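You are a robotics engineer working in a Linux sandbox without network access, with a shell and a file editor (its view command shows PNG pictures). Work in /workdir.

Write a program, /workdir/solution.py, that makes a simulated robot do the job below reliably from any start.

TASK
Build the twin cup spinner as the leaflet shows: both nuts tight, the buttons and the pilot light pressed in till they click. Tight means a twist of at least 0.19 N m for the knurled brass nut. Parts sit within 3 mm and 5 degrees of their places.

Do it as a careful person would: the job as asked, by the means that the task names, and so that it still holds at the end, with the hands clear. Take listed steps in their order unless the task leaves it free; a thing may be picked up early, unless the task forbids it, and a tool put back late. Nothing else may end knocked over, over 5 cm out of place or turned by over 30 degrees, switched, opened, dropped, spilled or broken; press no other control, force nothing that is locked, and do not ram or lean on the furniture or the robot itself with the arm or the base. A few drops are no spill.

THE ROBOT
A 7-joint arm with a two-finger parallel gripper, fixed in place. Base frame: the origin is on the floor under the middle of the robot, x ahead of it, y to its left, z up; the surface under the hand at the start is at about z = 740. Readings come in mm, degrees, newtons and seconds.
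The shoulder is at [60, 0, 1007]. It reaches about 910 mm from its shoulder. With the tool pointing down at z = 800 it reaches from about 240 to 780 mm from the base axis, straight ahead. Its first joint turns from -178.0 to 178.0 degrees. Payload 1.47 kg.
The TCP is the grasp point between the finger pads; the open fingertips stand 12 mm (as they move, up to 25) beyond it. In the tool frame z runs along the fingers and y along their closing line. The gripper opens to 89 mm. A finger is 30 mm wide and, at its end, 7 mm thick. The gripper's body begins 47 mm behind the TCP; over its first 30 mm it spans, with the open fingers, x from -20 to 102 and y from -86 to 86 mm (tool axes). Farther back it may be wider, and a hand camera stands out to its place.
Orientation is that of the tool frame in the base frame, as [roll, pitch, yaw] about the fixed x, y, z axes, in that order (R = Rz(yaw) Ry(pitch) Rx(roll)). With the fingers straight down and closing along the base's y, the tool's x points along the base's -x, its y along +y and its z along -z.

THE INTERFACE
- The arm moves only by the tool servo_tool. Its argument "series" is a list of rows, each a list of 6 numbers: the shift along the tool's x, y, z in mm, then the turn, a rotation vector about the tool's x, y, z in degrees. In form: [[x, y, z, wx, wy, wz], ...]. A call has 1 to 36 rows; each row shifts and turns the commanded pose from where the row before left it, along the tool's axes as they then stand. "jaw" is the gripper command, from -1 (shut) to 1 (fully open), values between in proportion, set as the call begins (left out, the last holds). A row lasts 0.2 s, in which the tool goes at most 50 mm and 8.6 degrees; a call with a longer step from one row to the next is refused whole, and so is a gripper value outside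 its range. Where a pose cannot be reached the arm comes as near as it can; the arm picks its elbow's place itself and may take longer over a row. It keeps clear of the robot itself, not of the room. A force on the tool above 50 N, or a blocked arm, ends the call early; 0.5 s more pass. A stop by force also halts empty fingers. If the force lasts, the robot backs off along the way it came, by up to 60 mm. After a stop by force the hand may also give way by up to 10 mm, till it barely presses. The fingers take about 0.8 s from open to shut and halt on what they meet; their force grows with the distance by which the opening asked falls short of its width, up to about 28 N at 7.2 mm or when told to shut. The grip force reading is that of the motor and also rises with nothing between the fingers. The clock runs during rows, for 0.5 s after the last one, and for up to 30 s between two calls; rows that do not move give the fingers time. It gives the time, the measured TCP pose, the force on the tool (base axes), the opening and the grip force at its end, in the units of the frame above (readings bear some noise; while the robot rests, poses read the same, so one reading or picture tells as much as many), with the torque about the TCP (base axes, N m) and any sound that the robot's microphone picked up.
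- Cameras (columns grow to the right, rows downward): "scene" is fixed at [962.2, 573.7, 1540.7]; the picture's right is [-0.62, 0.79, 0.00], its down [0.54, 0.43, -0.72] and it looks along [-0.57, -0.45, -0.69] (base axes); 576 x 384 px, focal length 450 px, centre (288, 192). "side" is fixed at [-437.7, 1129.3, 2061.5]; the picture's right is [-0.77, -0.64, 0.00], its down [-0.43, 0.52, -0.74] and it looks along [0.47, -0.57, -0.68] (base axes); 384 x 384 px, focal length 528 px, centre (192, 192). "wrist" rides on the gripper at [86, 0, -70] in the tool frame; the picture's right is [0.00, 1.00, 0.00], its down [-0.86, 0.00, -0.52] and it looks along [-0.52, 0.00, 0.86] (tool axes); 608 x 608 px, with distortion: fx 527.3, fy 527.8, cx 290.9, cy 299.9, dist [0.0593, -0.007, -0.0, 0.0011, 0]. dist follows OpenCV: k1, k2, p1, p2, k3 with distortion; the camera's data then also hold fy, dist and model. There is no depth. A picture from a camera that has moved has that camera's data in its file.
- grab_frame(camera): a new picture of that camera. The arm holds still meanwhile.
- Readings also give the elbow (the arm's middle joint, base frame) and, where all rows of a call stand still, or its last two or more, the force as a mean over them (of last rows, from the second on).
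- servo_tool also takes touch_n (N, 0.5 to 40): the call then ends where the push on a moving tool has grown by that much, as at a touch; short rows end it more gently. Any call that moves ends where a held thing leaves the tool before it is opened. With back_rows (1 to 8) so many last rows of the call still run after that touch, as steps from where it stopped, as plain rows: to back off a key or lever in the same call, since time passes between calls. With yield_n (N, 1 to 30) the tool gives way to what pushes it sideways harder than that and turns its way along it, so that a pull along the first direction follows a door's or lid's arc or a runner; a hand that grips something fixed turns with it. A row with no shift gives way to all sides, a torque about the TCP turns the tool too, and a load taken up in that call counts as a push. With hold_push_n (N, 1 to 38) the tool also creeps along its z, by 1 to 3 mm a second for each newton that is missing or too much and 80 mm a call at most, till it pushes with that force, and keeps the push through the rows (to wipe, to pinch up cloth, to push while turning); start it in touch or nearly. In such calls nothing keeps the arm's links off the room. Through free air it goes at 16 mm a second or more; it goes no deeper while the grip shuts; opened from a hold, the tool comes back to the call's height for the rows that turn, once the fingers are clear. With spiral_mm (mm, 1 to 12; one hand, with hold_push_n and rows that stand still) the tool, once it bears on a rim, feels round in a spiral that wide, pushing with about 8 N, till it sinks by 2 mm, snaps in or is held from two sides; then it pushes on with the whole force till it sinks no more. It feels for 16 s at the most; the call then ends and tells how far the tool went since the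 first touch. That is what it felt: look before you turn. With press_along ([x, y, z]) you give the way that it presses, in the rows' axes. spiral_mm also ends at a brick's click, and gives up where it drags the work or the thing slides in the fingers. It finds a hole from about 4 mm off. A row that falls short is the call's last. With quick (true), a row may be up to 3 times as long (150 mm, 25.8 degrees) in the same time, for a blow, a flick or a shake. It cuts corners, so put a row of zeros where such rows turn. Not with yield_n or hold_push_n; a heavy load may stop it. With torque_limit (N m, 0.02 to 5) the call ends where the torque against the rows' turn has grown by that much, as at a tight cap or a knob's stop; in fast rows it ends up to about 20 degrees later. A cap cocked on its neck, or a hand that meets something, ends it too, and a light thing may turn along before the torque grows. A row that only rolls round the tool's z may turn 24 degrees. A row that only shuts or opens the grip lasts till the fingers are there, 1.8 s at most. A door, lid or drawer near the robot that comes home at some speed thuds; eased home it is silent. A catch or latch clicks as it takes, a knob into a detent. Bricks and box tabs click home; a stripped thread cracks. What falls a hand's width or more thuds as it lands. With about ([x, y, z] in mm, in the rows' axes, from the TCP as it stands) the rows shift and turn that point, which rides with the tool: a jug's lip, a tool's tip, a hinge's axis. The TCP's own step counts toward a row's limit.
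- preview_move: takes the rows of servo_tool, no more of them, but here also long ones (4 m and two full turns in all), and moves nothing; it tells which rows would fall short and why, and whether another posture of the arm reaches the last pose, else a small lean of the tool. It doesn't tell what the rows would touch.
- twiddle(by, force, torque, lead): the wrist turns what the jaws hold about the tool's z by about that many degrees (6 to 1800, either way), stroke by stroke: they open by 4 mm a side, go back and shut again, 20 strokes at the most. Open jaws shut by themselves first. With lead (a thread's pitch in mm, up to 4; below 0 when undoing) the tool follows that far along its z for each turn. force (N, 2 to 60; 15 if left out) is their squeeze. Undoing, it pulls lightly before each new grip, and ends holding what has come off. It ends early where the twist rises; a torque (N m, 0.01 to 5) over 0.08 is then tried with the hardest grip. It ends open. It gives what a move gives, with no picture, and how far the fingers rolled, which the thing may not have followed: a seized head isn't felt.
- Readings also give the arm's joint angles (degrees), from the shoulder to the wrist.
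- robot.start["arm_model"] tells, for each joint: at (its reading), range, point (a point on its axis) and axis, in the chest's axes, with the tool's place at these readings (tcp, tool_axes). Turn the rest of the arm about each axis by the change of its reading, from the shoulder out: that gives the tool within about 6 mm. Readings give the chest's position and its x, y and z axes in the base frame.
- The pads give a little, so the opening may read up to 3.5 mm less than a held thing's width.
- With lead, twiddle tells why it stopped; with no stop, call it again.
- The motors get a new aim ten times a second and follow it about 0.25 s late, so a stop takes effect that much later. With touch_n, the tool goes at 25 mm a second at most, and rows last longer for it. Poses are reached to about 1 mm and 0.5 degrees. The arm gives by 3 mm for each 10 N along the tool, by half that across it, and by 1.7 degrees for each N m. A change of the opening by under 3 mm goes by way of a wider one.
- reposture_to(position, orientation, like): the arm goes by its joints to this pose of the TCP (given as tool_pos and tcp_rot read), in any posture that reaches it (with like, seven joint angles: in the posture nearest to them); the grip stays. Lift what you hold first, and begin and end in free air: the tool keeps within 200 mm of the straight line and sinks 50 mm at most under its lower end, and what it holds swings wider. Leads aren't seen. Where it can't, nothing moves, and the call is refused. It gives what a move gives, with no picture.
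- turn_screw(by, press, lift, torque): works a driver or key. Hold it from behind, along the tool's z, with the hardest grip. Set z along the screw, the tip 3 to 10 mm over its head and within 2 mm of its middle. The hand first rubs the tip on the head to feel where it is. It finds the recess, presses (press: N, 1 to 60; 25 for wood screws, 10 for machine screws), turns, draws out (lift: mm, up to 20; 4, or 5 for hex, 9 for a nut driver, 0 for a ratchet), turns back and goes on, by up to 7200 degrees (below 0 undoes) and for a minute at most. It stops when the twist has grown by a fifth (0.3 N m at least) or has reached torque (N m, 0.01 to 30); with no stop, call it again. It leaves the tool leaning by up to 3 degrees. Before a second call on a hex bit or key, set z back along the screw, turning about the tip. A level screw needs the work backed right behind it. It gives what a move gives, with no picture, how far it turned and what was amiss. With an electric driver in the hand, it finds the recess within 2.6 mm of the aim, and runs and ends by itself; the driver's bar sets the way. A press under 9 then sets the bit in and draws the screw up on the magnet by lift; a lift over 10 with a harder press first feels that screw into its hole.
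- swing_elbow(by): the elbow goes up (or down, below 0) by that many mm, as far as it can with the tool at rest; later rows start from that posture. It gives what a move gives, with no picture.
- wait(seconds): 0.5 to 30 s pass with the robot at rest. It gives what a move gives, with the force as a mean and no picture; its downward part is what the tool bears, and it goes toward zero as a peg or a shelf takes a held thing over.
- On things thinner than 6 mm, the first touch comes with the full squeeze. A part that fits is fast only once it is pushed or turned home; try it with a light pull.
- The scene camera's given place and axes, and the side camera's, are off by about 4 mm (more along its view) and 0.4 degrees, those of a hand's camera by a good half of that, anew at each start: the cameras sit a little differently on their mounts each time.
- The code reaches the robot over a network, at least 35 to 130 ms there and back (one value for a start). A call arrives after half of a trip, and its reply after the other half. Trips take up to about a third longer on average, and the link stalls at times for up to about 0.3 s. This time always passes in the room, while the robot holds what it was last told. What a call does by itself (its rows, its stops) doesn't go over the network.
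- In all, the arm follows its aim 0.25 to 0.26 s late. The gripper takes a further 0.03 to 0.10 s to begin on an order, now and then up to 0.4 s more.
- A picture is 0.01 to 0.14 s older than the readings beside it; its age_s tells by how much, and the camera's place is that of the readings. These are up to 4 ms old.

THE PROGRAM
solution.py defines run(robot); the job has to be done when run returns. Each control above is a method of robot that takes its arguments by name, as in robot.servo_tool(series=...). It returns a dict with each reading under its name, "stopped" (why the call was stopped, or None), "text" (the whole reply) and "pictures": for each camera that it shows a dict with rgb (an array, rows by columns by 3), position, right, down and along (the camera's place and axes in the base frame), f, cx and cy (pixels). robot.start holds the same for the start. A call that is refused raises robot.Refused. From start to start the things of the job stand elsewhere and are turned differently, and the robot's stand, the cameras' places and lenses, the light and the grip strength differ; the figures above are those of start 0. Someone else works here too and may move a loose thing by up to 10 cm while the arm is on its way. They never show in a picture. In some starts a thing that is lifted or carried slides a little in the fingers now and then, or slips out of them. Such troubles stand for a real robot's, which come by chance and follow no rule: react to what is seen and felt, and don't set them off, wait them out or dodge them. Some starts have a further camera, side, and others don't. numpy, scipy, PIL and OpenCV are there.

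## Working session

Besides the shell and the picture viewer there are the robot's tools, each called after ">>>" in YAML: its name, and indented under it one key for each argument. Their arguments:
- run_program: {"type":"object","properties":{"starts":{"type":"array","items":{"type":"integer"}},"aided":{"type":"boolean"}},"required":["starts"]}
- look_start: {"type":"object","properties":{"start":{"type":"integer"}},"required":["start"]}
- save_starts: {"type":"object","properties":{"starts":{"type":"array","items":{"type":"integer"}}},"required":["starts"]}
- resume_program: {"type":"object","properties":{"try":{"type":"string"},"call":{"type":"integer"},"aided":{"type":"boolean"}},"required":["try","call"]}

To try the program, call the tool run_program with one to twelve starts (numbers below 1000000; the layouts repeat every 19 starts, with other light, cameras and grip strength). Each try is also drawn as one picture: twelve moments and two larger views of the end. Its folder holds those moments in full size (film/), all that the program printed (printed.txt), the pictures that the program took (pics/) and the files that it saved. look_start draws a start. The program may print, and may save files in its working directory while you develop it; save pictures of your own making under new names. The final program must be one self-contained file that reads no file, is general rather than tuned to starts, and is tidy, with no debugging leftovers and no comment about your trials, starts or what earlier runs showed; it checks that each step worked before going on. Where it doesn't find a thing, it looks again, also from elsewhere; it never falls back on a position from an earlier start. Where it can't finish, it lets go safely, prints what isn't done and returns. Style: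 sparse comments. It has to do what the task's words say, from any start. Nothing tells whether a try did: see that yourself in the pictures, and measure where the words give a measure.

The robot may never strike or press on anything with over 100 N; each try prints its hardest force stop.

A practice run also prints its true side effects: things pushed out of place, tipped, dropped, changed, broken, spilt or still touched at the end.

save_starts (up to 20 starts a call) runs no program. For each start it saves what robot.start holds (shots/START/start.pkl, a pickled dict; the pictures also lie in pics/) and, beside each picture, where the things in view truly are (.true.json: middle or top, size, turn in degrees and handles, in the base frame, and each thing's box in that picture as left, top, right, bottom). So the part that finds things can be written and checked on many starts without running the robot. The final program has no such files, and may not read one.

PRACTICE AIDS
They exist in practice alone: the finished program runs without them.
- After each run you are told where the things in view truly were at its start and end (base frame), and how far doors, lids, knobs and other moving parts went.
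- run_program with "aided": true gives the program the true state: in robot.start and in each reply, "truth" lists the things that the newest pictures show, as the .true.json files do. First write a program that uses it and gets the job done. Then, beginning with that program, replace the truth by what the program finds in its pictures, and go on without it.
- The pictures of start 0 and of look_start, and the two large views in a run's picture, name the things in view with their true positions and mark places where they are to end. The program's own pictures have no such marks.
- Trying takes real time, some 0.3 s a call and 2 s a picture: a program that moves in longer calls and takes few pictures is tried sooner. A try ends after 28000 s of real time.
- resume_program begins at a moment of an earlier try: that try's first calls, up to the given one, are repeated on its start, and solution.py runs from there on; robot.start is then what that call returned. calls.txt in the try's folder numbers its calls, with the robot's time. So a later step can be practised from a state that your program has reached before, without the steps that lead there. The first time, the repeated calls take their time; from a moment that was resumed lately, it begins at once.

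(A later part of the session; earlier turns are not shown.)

```bash
cd /workdir && ls && wc -l src/*.py && cat src/h_plan.py
```

```text
build.py
dev
layout.py
pics
runs
shots
solution.py
src
start0
   89 src/a_geom.py
  156 src/b_shape.py
   77 src/c_parts.py
  237 src/d_see.py
  170 src/e_kinds.py
  231 src/f_kin.py
  244 src/g_bench.py
  228 src/h_plan.py
  510 src/i_job.py
 1942 total
# ---------------------------------------------------------------- planning

TUCKED = np.radians([np.nan, -25, 0, 128, 0, 77, np.nan])

# Tool poses for pushing a thing at the origin along x; the leaning ones pass close by a wall.
PUSHERS = [T @ pose(-fingertip(0) * Z) for S in HALF
           for T in (pose(-15 * X, S @ FLIP), pose(-7 * X, S @ QUARTERS[1] @ FLIP) @ pose(8 * X, turn(Y, -15)))]

Option = collections.namedtuple("Option", "cost opening T")
Move = collections.namedtuple("Move", "start grip opening target final")


class Planner:
    """Chooses grips, viewpoints and ways over a relief; shunned are tool poses that have led to trouble."""

    def __init__(self, arm, relief, shunned):
        self.arm, self.relief, self.shunned = arm, relief, shunned
        self.tight, self.easy, self.near, self.wide = (relief.grown(margin) for margin in (1, 4, 8, 20))

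    def jaws(self, T, width, least):
        """The cost of having the hand at a pose, and the widest opening that it has room for."""
        if self.near.room(apply(T, PALM_SWEPT)) > 4:
            for cost, relief, play in ((0, self.easy, 18), (4, self.easy, 10), (12, self.easy, 6),
                                       (20, self.tight, 10), (32, self.tight, 6)):
                play = min(play, 88 - round(width))
                if relief.room(apply(T, swept(round(width), play))) > least:
                    return cost, width + play
        return np.inf, 0

    def distrust(self, poses):
        return sum(50 * (norm((poses - T)[:, :3, 3], axis=1) < 30) * (norm((poses - T)[:, :3, :3], axis=(1, 2)) < 0.5)
                   for T in self.shunned)

    def rate(self, poses, widths, rise, least=0.8):
        """Costs (infinite where the hand cannot go) and openings for tool poses."""
        lean = np.degrees(np.arccos(np.clip(-poses[:, 2, 2], -1, 1)))
        slope = np.degrees(np.arcsin(np.clip(np.abs(poses[:, 2, 1]), 0, 1)))
        lowest = (poses[:, 2, 3] + fingertip(widths) * poses[:, 2, 2] - 15 * np.abs(poses[:, 2, 0])
                  - (widths / 2 + 7) * np.abs(poses[:, 2, 1]))
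        costs, openings = np.full(len(poses), np.inf), np.zeros(len(poses))
        rows = np.flatnonzero((lean < 62) & (lowest > TABLE + least))
        if len(rows):
            q, reached = self.arm.solve(poses[rows])
            for nearby in (poses[rows] @ pose(-STANDOFF * Z), pose(rise * Z) @ poses[rows]):
                reached &= self.arm.solve(nearby, seed=q, spare=2)[1]
            reached &= self.wide.room(self.arm.underside(q)) > 10
            for i, joints in zip(rows[reached], q[reached]):
                cost, openings[i] = self.jaws(poses[i], widths[i], least)
                costs[i] = cost + 0.5 * lean[i] + slope[i] * (0.5 if slope[i] < 36 else 3) + self.arm.kinematics.strain(joints)
        return costs + self.distrust(poses), openings

    def options(self, kind, T, grips, rise=70, least=0.8):
        """For each grip that suits a part at T: its cost, the opening, and the part's pose turned to match."""
        turned = np.array([T @ pose(R=S) for S in kind.turns])
        poses = np.array([turned @ grip.T for grip in grips.values()]).reshape(-1, 4, 4)
        widths = np.repeat([grip.width for grip in grips.values()], len(turned))
        costs, openings = (a.reshape(-1, len(turned)) for a in self.rate(poses, widths, rise, least))
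        return {key: Option(row.min(), opening[row.argmin()], turned[row.argmin()])
                for key, row, opening in zip(grips, costs, openings) if row.min() < np.inf}

    def leeway(self):
        """How far level ground reaches around each place."""
        z = self.relief.z
        level = (cv2.morphologyEx(z, cv2.MORPH_GRADIENT, np.ones((3, 3))) < 0.5) & (z < 1)
        level &= on_table(np.dstack(np.indices(z.shape)) + Relief.CORNER, 0)
        return Relief(cv2.distanceTransform(level.astype(np.uint8), cv2.DIST_L2, 5))

    def free_spots(self, cloud, turns, origin, away):
        """Level places well within reach, at least away mm from the origin, and the turns in which a part fits there."""
        radius = norm(cloud[:, :2], axis=1).max()
        spots = np.mgrid[-200:220:5, -500:620:5, 0:1].reshape(3, -1).T.astype(float)
        spots[:, 2], room = self.relief.under(spots), self.leeway.under(spots)
        air = Relief(cv2.distanceTransform((self.relief.z < 25).astype(np.uint8), cv2.DIST_L2, 5)).under(spots)
        reach, trip = (norm((spots - p)[:, :2], axis=1) for p in (self.arm.shoulder, origin))
        score = (np.minimum(room, radius + 60) + 0.6 * np.minimum(air, 140) - 0.06 * trip
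                 - 0.3 * np.abs(reach - 490) - np.maximum(0, reach - 680))
        score[(room < min(radius, 30) + 8) | (trip < away)] = -np.inf
        while score.max() > -np.inf:
            spot = spots[score.argmax()]
            spins = [S for S in turns if self.leeway.under(spot + cloud @ S.T).min() > 7]
            if spins:
                yield spot, spins
            score[norm(spots - spot, axis=1) < (50 if spins else 25)] = -np.inf

    @staticmethod
    def usable(kind, up, grips):
        """The grips that suit a part lying on open ground with this side up."""
        ups = up @ kind.turns
        floor = (kind.shape.cloud @ up).min()

        def suits(grip):
            x, y, z, height = (ups @ grip.T[:3]).T
            palm = height - 47 * z + np.minimum(104 * x, -22 * x) - 86 * np.abs(y)
            tips = height + fingertip(grip.width) * z - 15 * np.abs(x) - (grip.width / 2 + 10) * np.abs(y)
            return np.any((z < -0.48) & (palm > floor + 4) & (tips > floor + 0.3))
        return {key: grip for key, grip in grips.items() if suits(grip)}

    def staging(self, kind, up, tilt, takes, onward, *whence):
        """A move to a free spot, where the part settles from a tilt with this side up, ready for an onward grip."""
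        grips = self.usable(kind, tilt @ up, {key: kind.grips[key] for key in takes})
        grips = {key: grips[key] for key in best([(-takes[key].cost - grips[key].cost, key) for key in grips], 12)}
        onward, R = self.usable(kind, up, onward), swing(up, Z) @ tilt.T
        cloud = kind.shape.cloud @ R.T
        sink = (cloud[:, 2].min() - (kind.shape.cloud @ up).min()) * Z
        turns = SAME if kind.round and abs(R[2, 2]) > 0.99 else SPIN[::2]
        for spot, spins in itertools.islice(self.free_spots(cloud, turns, *whence), 12 if grips else 0):
            moves, rated = [], []
            for S in spins:
                target = pose(spot - cloud[:, 2].min() * Z, S @ R)
                puts = self.options(kind, target, grips, least=0.3)
                costs = {key: takes[key].cost + puts[key].cost + grips[key].cost for key in puts}
                moves += [(costs[key], key, puts[key].T, shifted(target @ pose(R=tilt), sink))
                          for key in sorted(costs, key=costs.get)[:1]]
            for cost, key, target, settled in sorted(moves, key=lambda row: row[0]):
                if len(rated) < 4:
                    further = [option.cost + onward[k].cost for k, option in self.options(kind, settled, onward).items()]
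                    rated += [(-cost - min(further), (key, target))] if further else []
            if rated:
                return best(rated, 1)[0]
        return None

    def transfer(self, kind, T, place=None):
        """The next move that brings a part nearer to its place, or else out of the way."""
        def move(key, target, final):
            return Move(takes[key].T, every[key], takes[key].opening, target, final)

        onward = every = dict(enumerate(kind.grips))
        takes = self.options(kind, T, every)
        if place and takes:
            fitting = {key: grip for key, grip in every.items()
                       if grip.cost < MAKESHIFT and (kind is not nut or grip.T[2, 2] < -0.9 and grip.cost < 6)}
            puts = self.options(kind, place.goal, fitting, place.entry + 25, least=0.3)
            for key in best([(-takes[key].cost - puts[key].cost - every[key].cost, key) for key in takes if key in puts], 1):
                return move(key, puts[key].T, True)
            onward = {key: every[key] for key in puts}
        rests = list(kind.rests)
        while rests and onward and takes:
            nearer = [up for up in rests if self.usable(kind, up, onward)]
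            for tilt, up in itertools.product(kind.tilts, nearer):
                staged = self.staging(kind, up, tilt, takes, onward, T[:3, 3], 0 if place else 170)
                if staged:
                    return move(*staged, False)
            rests = [up for up in rests if not any(up is done for done in nearer)]
            onward = {key: grip for tilt, up in itertools.product(kind.tilts, nearer)
                      for key, grip in self.usable(kind, tilt @ up, every).items()}
        return None

    def vacant(self, kind, T):
        return on_table(T[:3, 3], 25) and self.relief.room(apply(T, kind.shape.cloud)) > -1.5

    def shoves(self, kind, T):
        """Strokes of the shut fingers against a part, each with where it should slide to, the most promising first."""
        cloud = kind.shape.cloud @ T[:3, :3].T
        spread = np.mean(norm(cloud[:, :2], axis=1) ** 2)
        beside = Planner(self.arm, self.relief.plus([(kind.shape, T)]), self.shunned)
        shares, found = (0, -0.75, 0.75) if kind.shape.radius > 30 else (0,), []
        for S, share, length in itertools.product(SPIN[::2], shares, (30, 40 + kind.shape.radius / 2)):
            ahead, aside, _ = (cloud @ S).T
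            offset = share * (aside.max() if share > 0 else -aside.min())
            contact = T[:3, 3] + S @ (ahead[np.abs(aside - offset) < 10].min(), offset, 0)
            moved = T
            for _ in range(5):
                lever = np.cross(Z, apply(moved @ inv(T), contact) - moved[:3, 3])
                spin = length / 5 * lever @ S[:, 0] / (spread + lever @ lever)
                moved = pose(moved[:3, 3] + length / 5 * S[:, 0] - spin * lever, turn(Z, np.degrees(spin)) @ moved[:3, :3])
            if not self.vacant(kind, moved):
                continue
            strokes = []
            for pusher in PUSHERS:
                stroke = np.array([pose(contact + s * S[:, 0], S) @ pusher for s in np.linspace(-14, length, 5)])
                stroke[:, 2, 3] += 2 - min(self.easy.room(apply(at, swept(0, 6))) for at in stroke)
                cost = self.rate(stroke, np.zeros(5), STANDOFF)[0].max() + beside.rate(stroke[:1], np.zeros(1), STANDOFF)[0][0]
                if cost < np.inf and stroke[0, 2, 3] - fingertip(0) < T[2, 3] + cloud[:, 2].max() - 4:
                    strokes.append((-cost, stroke[[0, -1]]))
            promise = self.leeway.under(moved[:3, 3]) - 0.3 * abs(norm((moved[:3, 3] - self.arm.shoulder)[:2]) - 490)
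            found += [(promise, (stroke, moved)) for stroke in best(strokes, 1)]
        return best(found, len(found))

    def headroom(self, relief, poses, q, load=()):
        hand = np.vstack([fingers(round(max(self.arm.width, 0))).edge[::2], PALM.cloud[::2], *load])
        points = hand @ poses[:, :3, :3].transpose(0, 2, 1) + poses[:, None, :3, 3]
        return min(relief.room(points).min(), relief.room(self.arm.underside(q)).min())

    def ladder(self, T, heights, seed):
        """A pose raised to each of the heights, or as far as the arm reaches, with its joint angles."""
        poses = np.array([T] + [shifted(T, max(0, height - T[2, 3]) * Z) for height in heights])
        q, reached = self.arm.solve(poses, seed=seed, spare=1)
        return [(poses[k], q[k]) for k in np.cumsum(np.cumprod(reached[1:]))]

    def way(self, goal, load):
        """A pose over the start, and legs from there to one over the goal, along which the joints turn evenly."""
        arm, start = self.arm, self.arm.aim
        low = min(start[2, 3], goal[2, 3])
        if not load and norm((goal - start)[:2, 3]) > 200:
            low = max(low, 160)
        heights = low + np.array([0, 15, 30, 50, 70, 90, 110, 135, 160, 200, 250, 300])
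        rungs = list(zip(self.ladder(start, heights, arm.joints), self.ladder(goal, heights, arm.solve([goal], spare=1)[0])))
        for relief, tuck, ((first, a), (last, b)) in itertools.product((self.wide, self.near), (0, 0.3, 1), rungs):
            stops = [a, *(q + tuck * np.nan_to_num(TUCKED - q) for q in (a, b) if tuck), b]
            q = np.vstack([np.linspace(p, n, 25 + 24 * int(np.degrees(abs(n[0] - p[0])) / 55))[1:] for p, n in zip(stops, stops[1:])])
            across = inv(arm.camera.work) @ arm.kinematics.forward(q)[0]
            if self.headroom(relief, across, q, load) > 12:
                return first, np.array([*across[:-1], last]).reshape(-1, 24, 4, 4)
        raise Trouble("there is no free way")

    def viewpoint(self, target, distances, slants, earlier=(), radius=0):
        """A tool pose that shows the target, near the present one and from a side not yet seen."""
        mount, outward = self.arm.camera.mount, heading(target - self.arm.shoulder)
        rows = list(itertools.product(enumerate(distances), range(-150, 151, 30), (-14, 0, 15, 31, 48, 66)))
        poses = np.array([pose(target, turn(Z, outward + yaw) @ turn(Y, -pitch) @ FLIP)
                          @ pose(-mount[:3, 3] - distance * mount[:3, :3] @ (0, -0.1, 1)) for (_, distance), yaw, pitch in rows])
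        q, reached = self.arm.solve(poses)
        eyes = (poses @ mount)[:, :3, 3]
        sights = unit(eyes - target)
        slant = np.degrees(np.arccos(sights[:, 2]))
        lines = target + sights[:, None] * np.arange(radius + 8, 160, 3)[:, None]
        cost = (np.array([12 * k for (k, _), _, _ in rows]) + np.degrees(np.abs(q - self.arm.joints)).max(1) / 8
                + 1.5 * np.abs(slant - np.clip(slant, *slants)) + 80 * (self.near.room(lines) < 0) + self.distrust(poses))
        if earlier:
            cost -= [min(60, *(angle(sight, view.eye - target) for view in earlier))
                     + min(gap(T, view.tool)[1] for view in earlier) / 6 for sight, T in zip(sights, poses)]
        for i in np.flatnonzero(reached)[np.argsort(cost[reached])]:
            if self.headroom(self.wide, poses[i:i + 1], q[i:i + 1]) > 25:
                return poses[i]
        raise Trouble("there is no place to look from")
```

```bash
cd /workdir && sed -n 1,520p src/i_job.py
```

```text
# ---------------------------------------------------------------- the job

TWISTS = (0.28, 0.28, 0.28, 0.27, 0.25, 0.22)  # in N m, for the rounds on a nut; a weak grip slips before the higher ones
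FIXTURES = [(PLATE, np.eye(4)), (FURNITURE, np.eye(4))]
SURVEY = [(-140, 0), (-140, -210), (-140, -420), (70, -420), (-40, -310), (70, -200),
          (70, 210), (150, 350), (70, 450), (-40, 520), (-140, 420), (-40, 320), (-140, 210)]
OUTSKIRTS = [(-140, 600), (170, 560), (230, 250), (120, 60), (0, -60), (220, -420), (-40, -540)]


class Part:
    """T is None while the part is lost; near is where it was last."""

    def __init__(self, kind):
        self.kind, self.T, self.near = kind, None, None

    @property
    def precarious(self):
        """Whether it lies aslant at the table's edge, from where it may creep off."""
        return (self.T is not None and gap(self.kind.levelled(self.T), self.T)[1] > 15
                and not on_table(apply(self.T, self.kind.shape.cloud), 5).all())

    def lose(self):
        self.T, self.near = None, self.T[:3, 3]


class Job:
    def __init__(self, robot):
        self.arm, self.places = Arm(robot), leaflet()
        self.parts = [Part(place.kind) for place in self.places]
        self.ground = Relief().plus(FIXTURES + [(RACKS, np.eye(4))])
        self.held = self.grasp = None
        self.mirages, self.shunned, self.latest = [], [], np.eye(4)

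    @property
    def loose(self):
        built = [place.part for place in self.places]
        return [part for part in self.parts if part not in built and part is not self.held]

    @property
    def undone(self):
        return [place for place in self.places if place.part is None]

    def things(self, *but):
        return [(part.kind.shape, part.T) for part in self.parts
                if part.T is not None and part not in but and part is not self.held]

    def planner(self, *but):
        return Planner(self.arm, self.ground.plus(self.things(*but)), self.shunned)

    def overhead(self):
        """A planner that also keeps clear of parts not yet found; a fallen one may stand on end."""
        height = max([110] + [1.6 * part.kind.shape.radius for part in self.parts if part.T is None and part.near is not None])
        return Planner(self.arm, Relief(np.maximum(self.ground.plus(self.things()).z, height)), self.shunned)

    def travel(self, goal, planner=None):
        load = [apply(self.grasp, self.held.kind.shape.cloud[::2])] if self.held else []
        first, legs = (planner or self.planner()).way(goal, load)
        self.arm.move(first, 35)
        for leg in legs:
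            try:
                self.arm.reposture(leg[-1])
            except Refusal:
                LOG("refused", self.arm.reading["joint angles"])
                self.arm.follow(leg, 25)
        self.arm.move(goal, 30)

    def look(self, planner, target, *wishes):
        self.latest = planner.viewpoint(np.array(target, float), *wishes)
        self.travel(self.latest, planner)
        self.arm.open(88)
        return self.arm.picture()

    # -------------------------------------------------------- finding things

    def find_plate(self):
        arm, camera = self.arm, self.arm.camera
        plate = Kind("plate", PLATE, SAME, [Z], [])
        arm.move(shifted(arm.aim, max(0, 1130 - arm.aim[2, 3]) * Z), 30)
        first = heading(arm.measured[:3, 3])
        for side in (0, -30, 30, -60, 60, -15, 15, -45, 45, -90, 90):
            camera.work = pose(R=turn(Z, first + side)) @ pose((560, 0, 740 - TABLE))
            try:
                arm.reposture(pose((-38, 0, 370), turn(Y, -31) @ FLIP))
            except Trouble:
                continue
            view = arm.picture()
            fits = [fit(PLATE, T, [view], (9, 9, 9, 0.01, 0.01, 4), (10, 6, 3))
                    for T in Search(plate, [view], []).by_top(view, Z)]
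            for T in best([(agreement(PLATE, T, [view]), T) for T in fits], 1):
                LOG("plate", side, agreement(PLATE, T, [view]), view.shows(apply(T, PLATE.edge)).mean())
                if agreement(PLATE, T, [view]) > 0.35 and view.shows(apply(T, PLATE.edge)).mean() > 0.6:
                    camera.work = camera.work @ T
                    return view
        raise Trouble("the plate was not found")

    def calibrate(self, views, overhead):
        """Finds the work frame and the camera's mount from the plate, seen from all sides."""
        camera = self.arm.camera
        for y, distance in ((0, 400), (90, 300), (-40, 300), (90, 300), (-40, 300), (90, 300), (0, 340)):
            views.append(self.look(overhead, (0, y, 20), (distance, distance + 50), (25, 45), views))
        camera.work = camera.work @ fit(PLATE, np.eye(4), views, (8, 8, 8, 0.01, 0.01, 2), (16, 10, 5, 3), mount_slack=(4, 0.6))
        board = np.array([(x, y, 0.0) for x in range(-190, -115, 5) for y in range(-400, 400, 5)])
        logs = np.log(4 + np.vstack([view.colours(view.project(board))[view.shows(board)] for view in views]))
        wood = np.exp(np.median(logs - logs[:, 1:2], 0) + np.median(logs[:, 1])) - 4
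        camera.gain = (WOOD / wood).astype(np.float32)

    def survey(self):
        camera, overhead = self.arm.camera, self.overhead()
        views = [self.find_plate()]
        self.calibrate(views, overhead)
        views += [self.look(overhead, (x, y, 0), (400, 360), (0, 7)) for x, y in SURVEY]
        self.spot(views, 0.3)
        camera.work = camera.work @ fit(PLATE, np.eye(4), views, (2, 2, 2, 0.01, 0.01, 1), (3, 2, 2),
                                        self.things(), mount_slack=(2, 0.3))
        if any(part.T is None for part in self.parts):
            self.spot(views + self.sweep(), 0.22)

    def sweep(self):
        overhead = self.overhead()
        return [self.look(overhead, (x, y, 0), (340, 380), (10, 22)) for x, y in SURVEY + OUTSKIRTS]

    def search(self, kind, views, *but):
        return Search(kind, views, FIXTURES + self.things(*but))

    def spot(self, views, least):
        """Seeks the loose parts that are lost, or that these pictures no longer show where they were."""
        for part in self.loose:
            if part.T is not None:
                search = self.search(part.kind, views, part)
                if search.exposed(part.T) and search.rating(search.refined(part.T)) < 0.2:
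                    part.lose()
        for kind in (hood, foam_arm, pan, button, pilot, post, tube, motor, roller, nut):
            lost = [part for part in self.loose if part.kind is kind and part.T is None]
            found = self.search(kind, views).run(len(lost)) if lost else []
            LOG("spot", kind.name, [(round(score, 2), T[:3, 3].round().tolist()) for score, T in found], skip=not lost)
            found = [(score * 0.7 ** sum(other is kind and norm(at - T[:3, 3]) < 15 for other, at in self.mirages), T)
                     for score, T in found]
            for part, T in zip(lost, best([row for row in found if row[0] > least], len(lost))):
                part.T = T

    def seek(self, part):
        """Looks again for a lost part, first around where it was and then everywhere."""
        overhead, views = self.overhead(), []
        if part.near is not None:
            for slants in ((0, 7), (18, 26), (18, 26), (18, 26)):
                views.append(self.look(overhead, part.near * (1, 1, 0), (380, 340), slants, views))
            self.spot(views, 0.36)
        if part.T is None:
            self.spot(views + self.sweep(), 0.18)
        if part.T is None:
            raise Trouble(f"a {part.kind.name} was not found")

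    def inspect(self, part):
        """Finds the part's exact pose in close pictures, which it returns."""
        kind = part.kind
        for least in (0.38, 0.33, 0.28):
            if part.T is None:
                self.seek(part)
            planner, target = self.planner(), part.T[:3, 3]
            distances = 175 + 1.3 * kind.shape.radius + np.array([0, 45, 100])
            views = [self.look(planner, target, distances + 30, (10, 24), (), kind.shape.radius)]
            while len(views) < 5:
                views.append(self.look(planner, target, distances, (38, 52), views, kind.shape.radius))
                T, score, lead = self.search(kind, views, part).settle(part.T)
                LOG("inspect", kind.name, SHOW(T), score, lead, views=views, T=T, T0=part.T, others=self.things(part), kind=kind.name)
                if score < 0.6 * least or (lead > 8 and score > least):
                    break
            if score > least:
                part.T = T
                return views
            self.mirages.append((kind, target))
            part.lose()
        raise Trouble(f"a {kind.name} could not be made out")

    def check_seat(self, part, place, views):
        shape, others = part.kind.close_up, FIXTURES + self.things(part)
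        T = fit(shape, place.goal, views, (2, 2, 1, 1.5, 1.5, 3), (8, 4, 2), others)
        LOG("placed", part.kind.name, (T - place.T)[:3, 3], part.kind.apart(T, place.T), agreement(shape, T, views, others, 3),
            views=views, T=T, others=self.things(part), kind=part.kind.name)
        if agreement(shape, T, views, others, 3) < 0.4 or not place.holds(T):
            raise Trouble(f"the {part.kind.name} does not show in its place")
        part.T = T

    def look_over(self, target):
        """Pictures of the build from all sides; the work frame follows the plate if its board has slid."""
        camera, overhead, others, views = self.arm.camera, self.overhead(), self.things(), []
        for slants in ((40, 52), (40, 52), (40, 52), (10, 24)):
            views.append(self.look(overhead, target, (300, 350), slants, views))
        T = fit(PLATE, np.eye(4), views, (6, 6, 0.01, 0.01, 0.01, 2), (16, 10, 5, 3, 2), others)
        LOG("board", SHOW(T), agreement(PLATE, T, views, others), agreement(PLATE, np.eye(4), views, others))
        if agreement(PLATE, T, views, others) > 1.12 * agreement(PLATE, np.eye(4), views, others):
            camera.work = camera.work @ T
        return views

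    def audit(self):
        """Looks over the parts that only lie in their places, and marks those that have left them as undone."""
        views = self.look_over((0, -30, 35))
        for place in [place for place in self.places if place.part and place.kind in (post, roller, pan, foam_arm)]:
            search = self.search(place.kind, views, place.part)
            T = fit(place.kind.shape, place.goal, views, (2, 2, 1, 1.5, 1.5, 3), (8, 4, 2), search.others)
            score = agreement(place.kind.shape, T, views, search.others, 3)
            LOG("audit", place.kind.name, (T - place.T)[:3, 3], place.kind.apart(T, place.T), score, search.exposed(place.T),
                views=views, T=T, others=self.things(place.part), kind=place.kind.name)
            if search.exposed(place.T) and (score < 0.15 or score > 0.4 and not place.holds(T)):
                place.part = None

    # -------------------------------------------------------- handling

    def take(self, part, move, views):
        arm, shape, others = self.arm, part.kind.close_up, FIXTURES + self.things(part)
        part.T, self.latest = move.start, move.start @ move.grip.T
        LOG("plan", part.kind.name, move.final, SHOW(self.latest), SHOW(move.target @ move.grip.T), move.grip.width, move.opening, move.grip.cost)
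        arm.open(move.opening)
        self.travel(self.latest @ pose(-STANDOFF * Z))
        view = arm.picture()
        T = fit(shape, part.T, [view] + views, (1, 1, 1, 0.2, 0.2, 2), (5, 2), others)
        LOG("pregrasp", SHOW(inv(part.T) @ T), agreement(shape, T, [view], others, 4), views=[view], T=T, kind=part.kind.name)
        if agreement(shape, T, [view], others, 4) < 0.2 and view.shows(apply(T, shape.edge), others).mean() > 0.3:
            raise Trouble(f"the {part.kind.name} has moved")
        part.T, goal = T, T @ move.grip.T
        if arm.touch(goal, 6, 5) and gap(arm.tool, goal)[0] > 1.5:
            raise Trouble(f"the fingers met something beside the {part.kind.name}")
        arm.open(0)
        LOG("closed", arm.width, move.grip.width, SHOW(inv(goal) @ arm.tool), arm.reading["ft_force"])
        if not (arm.holding and -4.5 < arm.width - move.grip.width < 2):
            arm.open(max(move.opening, arm.width + 6))
            raise Trouble(f"the fingers missed the {part.kind.name}")
        self.held, self.grasp = part, shifted(inv(move.grip.T), (inv(arm.tool) @ goal)[:3, 3] * (1, 0, 1))
        if arm.touch(shifted(arm.aim, 26 * Z), 18, 5):
            raise Trouble(f"the {part.kind.name} is caught")
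        self.check_grasp()

    def check_grasp(self):
        view, kind = self.arm.picture(), self.held.kind
        grasp, score = in_fingers(kind, self.grasp, view)
        LOG("inhand", SHOW(grasp @ inv(self.grasp))[3:], (grasp - self.grasp)[:3, 3], score, self.arm.width,
            views=[view], T=view.tool @ grasp, T0=view.tool @ self.grasp, kind=kind.name)
        if not self.arm.holding or score < 0.2:
            raise Trouble(f"the {kind.name} is not in the fingers as it was")
        self.grasp = grasp

    def bring(self, target, entry):
        """Carries the part to just over its target; returns the tool pose that sets it there."""
        arm, kind = self.arm, self.held.kind
        self.latest = target @ inv(self.grasp)
        self.travel(shifted(self.latest, (entry + 18) * Z))
        self.check_grasp()
        tool = target @ inv(self.grasp)
        if arm.touch(shifted(tool, (entry + 3) * Z), 6, 4):
            raise Trouble(f"the {kind.name} met something on its way")
        foot = np.r_[target[:2, 3], apply(target, kind.shape.cloud)[:, 2].min()]
        arm.home_in(shifted(tool, (entry + 3) * Z), apply(inv(tool), foot))
        return tool

    def lower(self, tool):
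        """Lowers the part till it bears on something."""
        arm, near = self.arm, shifted(tool, 22 * Z)
        if arm.height_over(tool) > 35:
            if arm.touch(near, 5, 2.5):
                return
            arm.home_in(near, np.zeros(3))
        arm.touch(shifted(tool, -5 * Z), 6)
        LOG("lower", (arm.tool - tool)[:3, 3], arm.reading["ft_force"], arm.reading["stopped"] is not None)

    def ease_in(self, tool, seat, spiral):
        """Lowers the part, leans on it where it catches and feels round if it stays caught; tells whether it had to."""
        arm, groped = self.arm, False
        for _ in range(3):
            self.lower(tool)
            caught = max(seat, arm.height_over(tool) - 2.5)
            if arm.height_over(tool) > caught:
                arm.bear_down()
                LOG("leant", (arm.tool - tool)[:3, 3], TEXT(arm.reading))
            if arm.height_over(tool) > caught:
                groped = True
                arm.bear_down(spiral_mm=spiral)
                LOG("spiral", (arm.tool - tool)[:3, 3], TEXT(arm.reading))
            if not seat < arm.height_over(tool) < caught:
                break
        return groped

    def let_go(self):
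        arm, part = self.arm, self.held
        opening = self.planner().jaws(arm.tool, arm.width, -1.5)[1] or arm.width + 6
        part.T, self.held = arm.tool @ self.grasp, None
        arm.open(opening)
        arm.move(arm.aim @ pose(-STANDOFF * Z), 10)

    def set_down(self, target):
        self.lower(self.bring(target, 2))
        self.let_go()

    def insert(self, target, place):
        """Sets the part into its place and returns pictures of it there."""
        arm, kind, groped = self.arm, place.kind, False
        seat = PROUD.get(kind, 0) + 2.2
        for spiral in (2, 3, 4):
            tool = self.bring(target, place.entry)
            groped |= self.ease_in(tool, seat, spiral)
            *aside, height = (arm.tool - tool)[:3, 3]
            if norm(aside) < 4 and seat - 5.2 < height <= seat:
                self.let_go()
                return [arm.picture()] + (self.look_over((0, 50, 50)) if groped else [])
            arm.touch(shifted(arm.aim, (tool[2, 3] + place.entry + 10 - arm.aim[2, 3]) * Z), 18, 4)
        raise Trouble(f"the {kind.name} did not go in")

    def push(self, part, stroke):
        arm = self.arm
        self.latest = stroke[0]
        arm.open(0)
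        self.travel(shifted(stroke[0], STANDOFF * Z))
        if arm.touch(stroke[0], 6, 5) or arm.touch(stroke[1], 12, 5):
            raise Trouble(f"the {part.kind.name} could not be pushed")
        arm.move(between(*stroke, 1 - 8 / gap(*stroke)[0]), 5)
        arm.move(shifted(arm.aim, STANDOFF * Z), 10)

    def over(self, place, height, opening, edge=0):
        """Brings the hand over a fastener, leaning only if it is far; returns the pose with the fingertips at this height."""
        arm, point = self.arm, np.r_[place.goal[:2, 3], height]
        outward = pose(point, turn(Z, heading(point - arm.shoulder)))
        tool = outward @ pose(fingertip(opening) * Z, FLIP)
        if not arm.solve([shifted(tool, 40 * Z)])[1][0]:
            tool = outward @ pose(R=turn(Y, -15) @ FLIP) @ pose((edge, 0, -fingertip(opening)))
        arm.open(opening)
        self.travel(shifted(tool, 35 * Z))
        arm.move(shifted(tool, 17 * Z))
        arm.home_in(shifted(tool, 17 * Z), apply(inv(tool), point))
        return tool

    def twiddle(self, twist):
        stopped = self.arm.feel("twiddle", by=1800, torque=twist, lead=1)
        LOG("twiddle", self.arm.tool[:3, 3], self.arm.reading["joint angles"][2], TEXT(self.arm.reading))
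        return "torque asked for" in (stopped or "")

    def wind(self, twist):
        """Turns a nut by strokes about the vertical, which a leaning hand can also make, till two in a row stall."""
        arm, middle, stalls = self.arm, self.arm.aim, 0
        for _ in range(12):
            back = np.linspace(heading((arm.aim @ inv(middle))[:3, 0]), 48, 9)
            arm.open(34)
            arm.follow([pose(middle[:3, 3], turn(Z, a) @ middle[:3, :3]) for a in back], 28)
            arm.open(0)
            stalls = stalls + 1 if arm.twist(96, twist) else 0
            LOG("wind", _, arm.tool[:3, 3], TEXT(arm.reading))
            if stalls == 2:
                return True
        return False

    def tighten(self, part, place):
        """Runs a nut down in rounds, with the hand set anew for each, till the twist is reached."""
        arm, seat, height = self.arm, place.T[2, 3], part.T[2, 3]
        for k, twist in enumerate(TWISTS):
            self.latest = tool = self.over(place, max(seat, height - 2 - 2.5 * k), 36, 6.5)
            arm.touch(tool, 6, 3)
            arm.open(0)
            LOG("nut", (arm.tool - tool)[:3, 3], arm.width, arm.reading["ft_force"])
            if abs(arm.width - 24) > 3:
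                raise Trouble("the fingers missed the nut")
            tight = self.twiddle(twist) if tool[2, 2] < -0.99 and k < 3 else self.wind(twist)
            part.T = place.T
            arm.open(38)
            arm.move(shifted(arm.aim, 35 * Z), 10)
            if tight:
                self.check_seat(part, place, self.look_over((0, 50, 50)))
                if part.T[2, 3] < seat + 0.8:
                    return
        raise Trouble("the nut did not come tight")

    def press(self, part, place):
        """Presses on the cap with shut fingers till it clicks."""
        arm = self.arm
        tool = self.over(place, place.T[2, 3] + 10, 0, 14)
        for force in (16, 24, 34):
            if "snap" not in arm.heard:
                arm.move(shifted(tool, 10 * Z), 5)
                arm.touch(shifted(tool, -14 * Z), force)
                LOG("press", force, (arm.tool - tool)[:3, 3], TEXT(arm.reading))
        arm.move(shifted(tool, 40 * Z), 10)
        if "snap" not in arm.heard:
            raise Trouble(f"the {part.kind.name} did not click")
        part.T = place.goal

    # -------------------------------------------------------- the steps

    def neighbours(self, part, place):
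        return best([(other.kind.shape.radius - min(gap(other.T, part.T)[0], gap(other.T, place.T)[0]), other)
                     for other in self.loose if other is not part and other.T is not None], 4)

    def clear_away(self, part):
        views = self.inspect(part)
        move = self.planner(part).transfer(part.kind, part.T)
        if move is None:
            return self.shove(part, None)
        self.take(part, move, views)
        self.set_down(move.target)

    def shove(self, part, place):
        """Pushes a part that cannot be taken to where it can."""
        planner = self.planner(part)
        shoves = planner.shoves(part.kind, part.T)
        if not shoves:
            raise Trouble(f"there is no way to take the {part.kind.name}")
        ends = ((np.linalg.matrix_power(moved @ inv(part.T), times) @ part.T, (stroke, moved))
                for times in (1, 2, 3) for stroke, moved in shoves)
        helpful = (shove for T, shove in ends if planner.vacant(part.kind, T) and planner.transfer(part.kind, T, place))
        stroke, moved = next(helpful, shoves[0])
        LOG("shove", SHOW(stroke[0]), SHOW(stroke[1]), SHOW(moved))
        self.push(part, stroke)
        part.T = moved

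    def fetch(self, part, place, views):
        """Makes one move toward having the part in its place; returns pictures if that was the last move."""
        kind, neighbours = part.kind, self.neighbours(part, place)
        for other in neighbours:
            if Relief().plus([(other.kind.shape, other.T)]).grown(2).room(apply(place.goal, kind.shape.cloud)) < 0:
                return self.clear_away(other)
        move = self.planner(part).transfer(kind, part.T, place)
        if move is None:
            for others in [[other] for other in neighbours] + [neighbours[:2], neighbours]:
                if others and self.planner(part, *others).transfer(kind, part.T, place):
                    return self.clear_away(others[0])
            return self.shove(part, place)
        self.take(part, move, views)
        return self.insert(move.target, place) if move.final else self.set_down(move.target)

    def build(self, place):
        part = min((part for part in self.loose if part.kind is place.kind),
                   key=lambda part: 1e4 if part.T is None else gap(part.T, place.T)[0])
        if place.tries == 1:
            self.arm.heard = ""
        views = self.inspect(part)
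        if not place.holds(part.T):
            views = self.fetch(part, place, views)
            if not views:
                return
            if place.kind not in PROUD:
                self.check_seat(part, place, views)
        if place.kind is nut:
            self.tighten(part, place)
        elif place.kind in PROUD and "snap" not in self.arm.heard:
            self.press(part, place)
        place.part = part

    def free_hand(self):
        """Puts back what the fingers still hold and draws them away."""
        arm, part = self.arm, self.held
        arm.call("wait", seconds=1)
        if part and arm.holding:
            with contextlib.suppress(Trouble):
                self.travel(shifted(part.T @ inv(self.grasp), 30 * Z))
            if arm.holding:
                arm.touch(shifted(arm.aim, (TABLE - arm.aim[2, 3]) * Z), 5, 2)
                return self.let_go()
        if part:
            part.T, self.held = arm.tool @ self.grasp, None
            part.lose()
        if arm.holding and not arm.opening:
            arm.open(arm.width + 10)
        if arm.tool[2, 3] < 170:
            arm.touch(arm.aim @ pose(-STANDOFF * Z), 15, 5)

    def recover(self):
        part = self.held
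        for _ in range(3):
            with contextlib.suppress(Trouble):
                self.free_hand()
                self.audit()
                break
        if part and not self.held:
            with contextlib.suppress(Trouble):
                self.inspect(part)

    @contextlib.contextmanager
    def attempt(self):
        try:
            yield
        except Trouble as trouble:
            print(f"Trying again: {trouble}")
            LOG("TROUBLE", trouble)
            self.shunned.append(self.latest)
            self.recover()

    def work(self):
        self.survey()
        for part in self.parts * 3:
            if part.precarious:
                with self.attempt():
                    self.clear_away(part)
        while self.undone:
            place = self.undone[0]
            place.tries += 1
            if place.tries > 16:
                raise Trouble(f"the {place.kind.name} could not be built in")
            with self.attempt():
                self.build(place)
                if not self.undone:
                    self.audit()


def run(robot):
    job = Job(robot)
    try:
        job.work()
    except Trouble as trouble:
        print(f"Giving up: {trouble}")
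        job.recover()
    if job.undone:
        print("Not done:", ", ".join(place.kind.name for place in job.undone))
    else:
        print("The spinner is built.")
```

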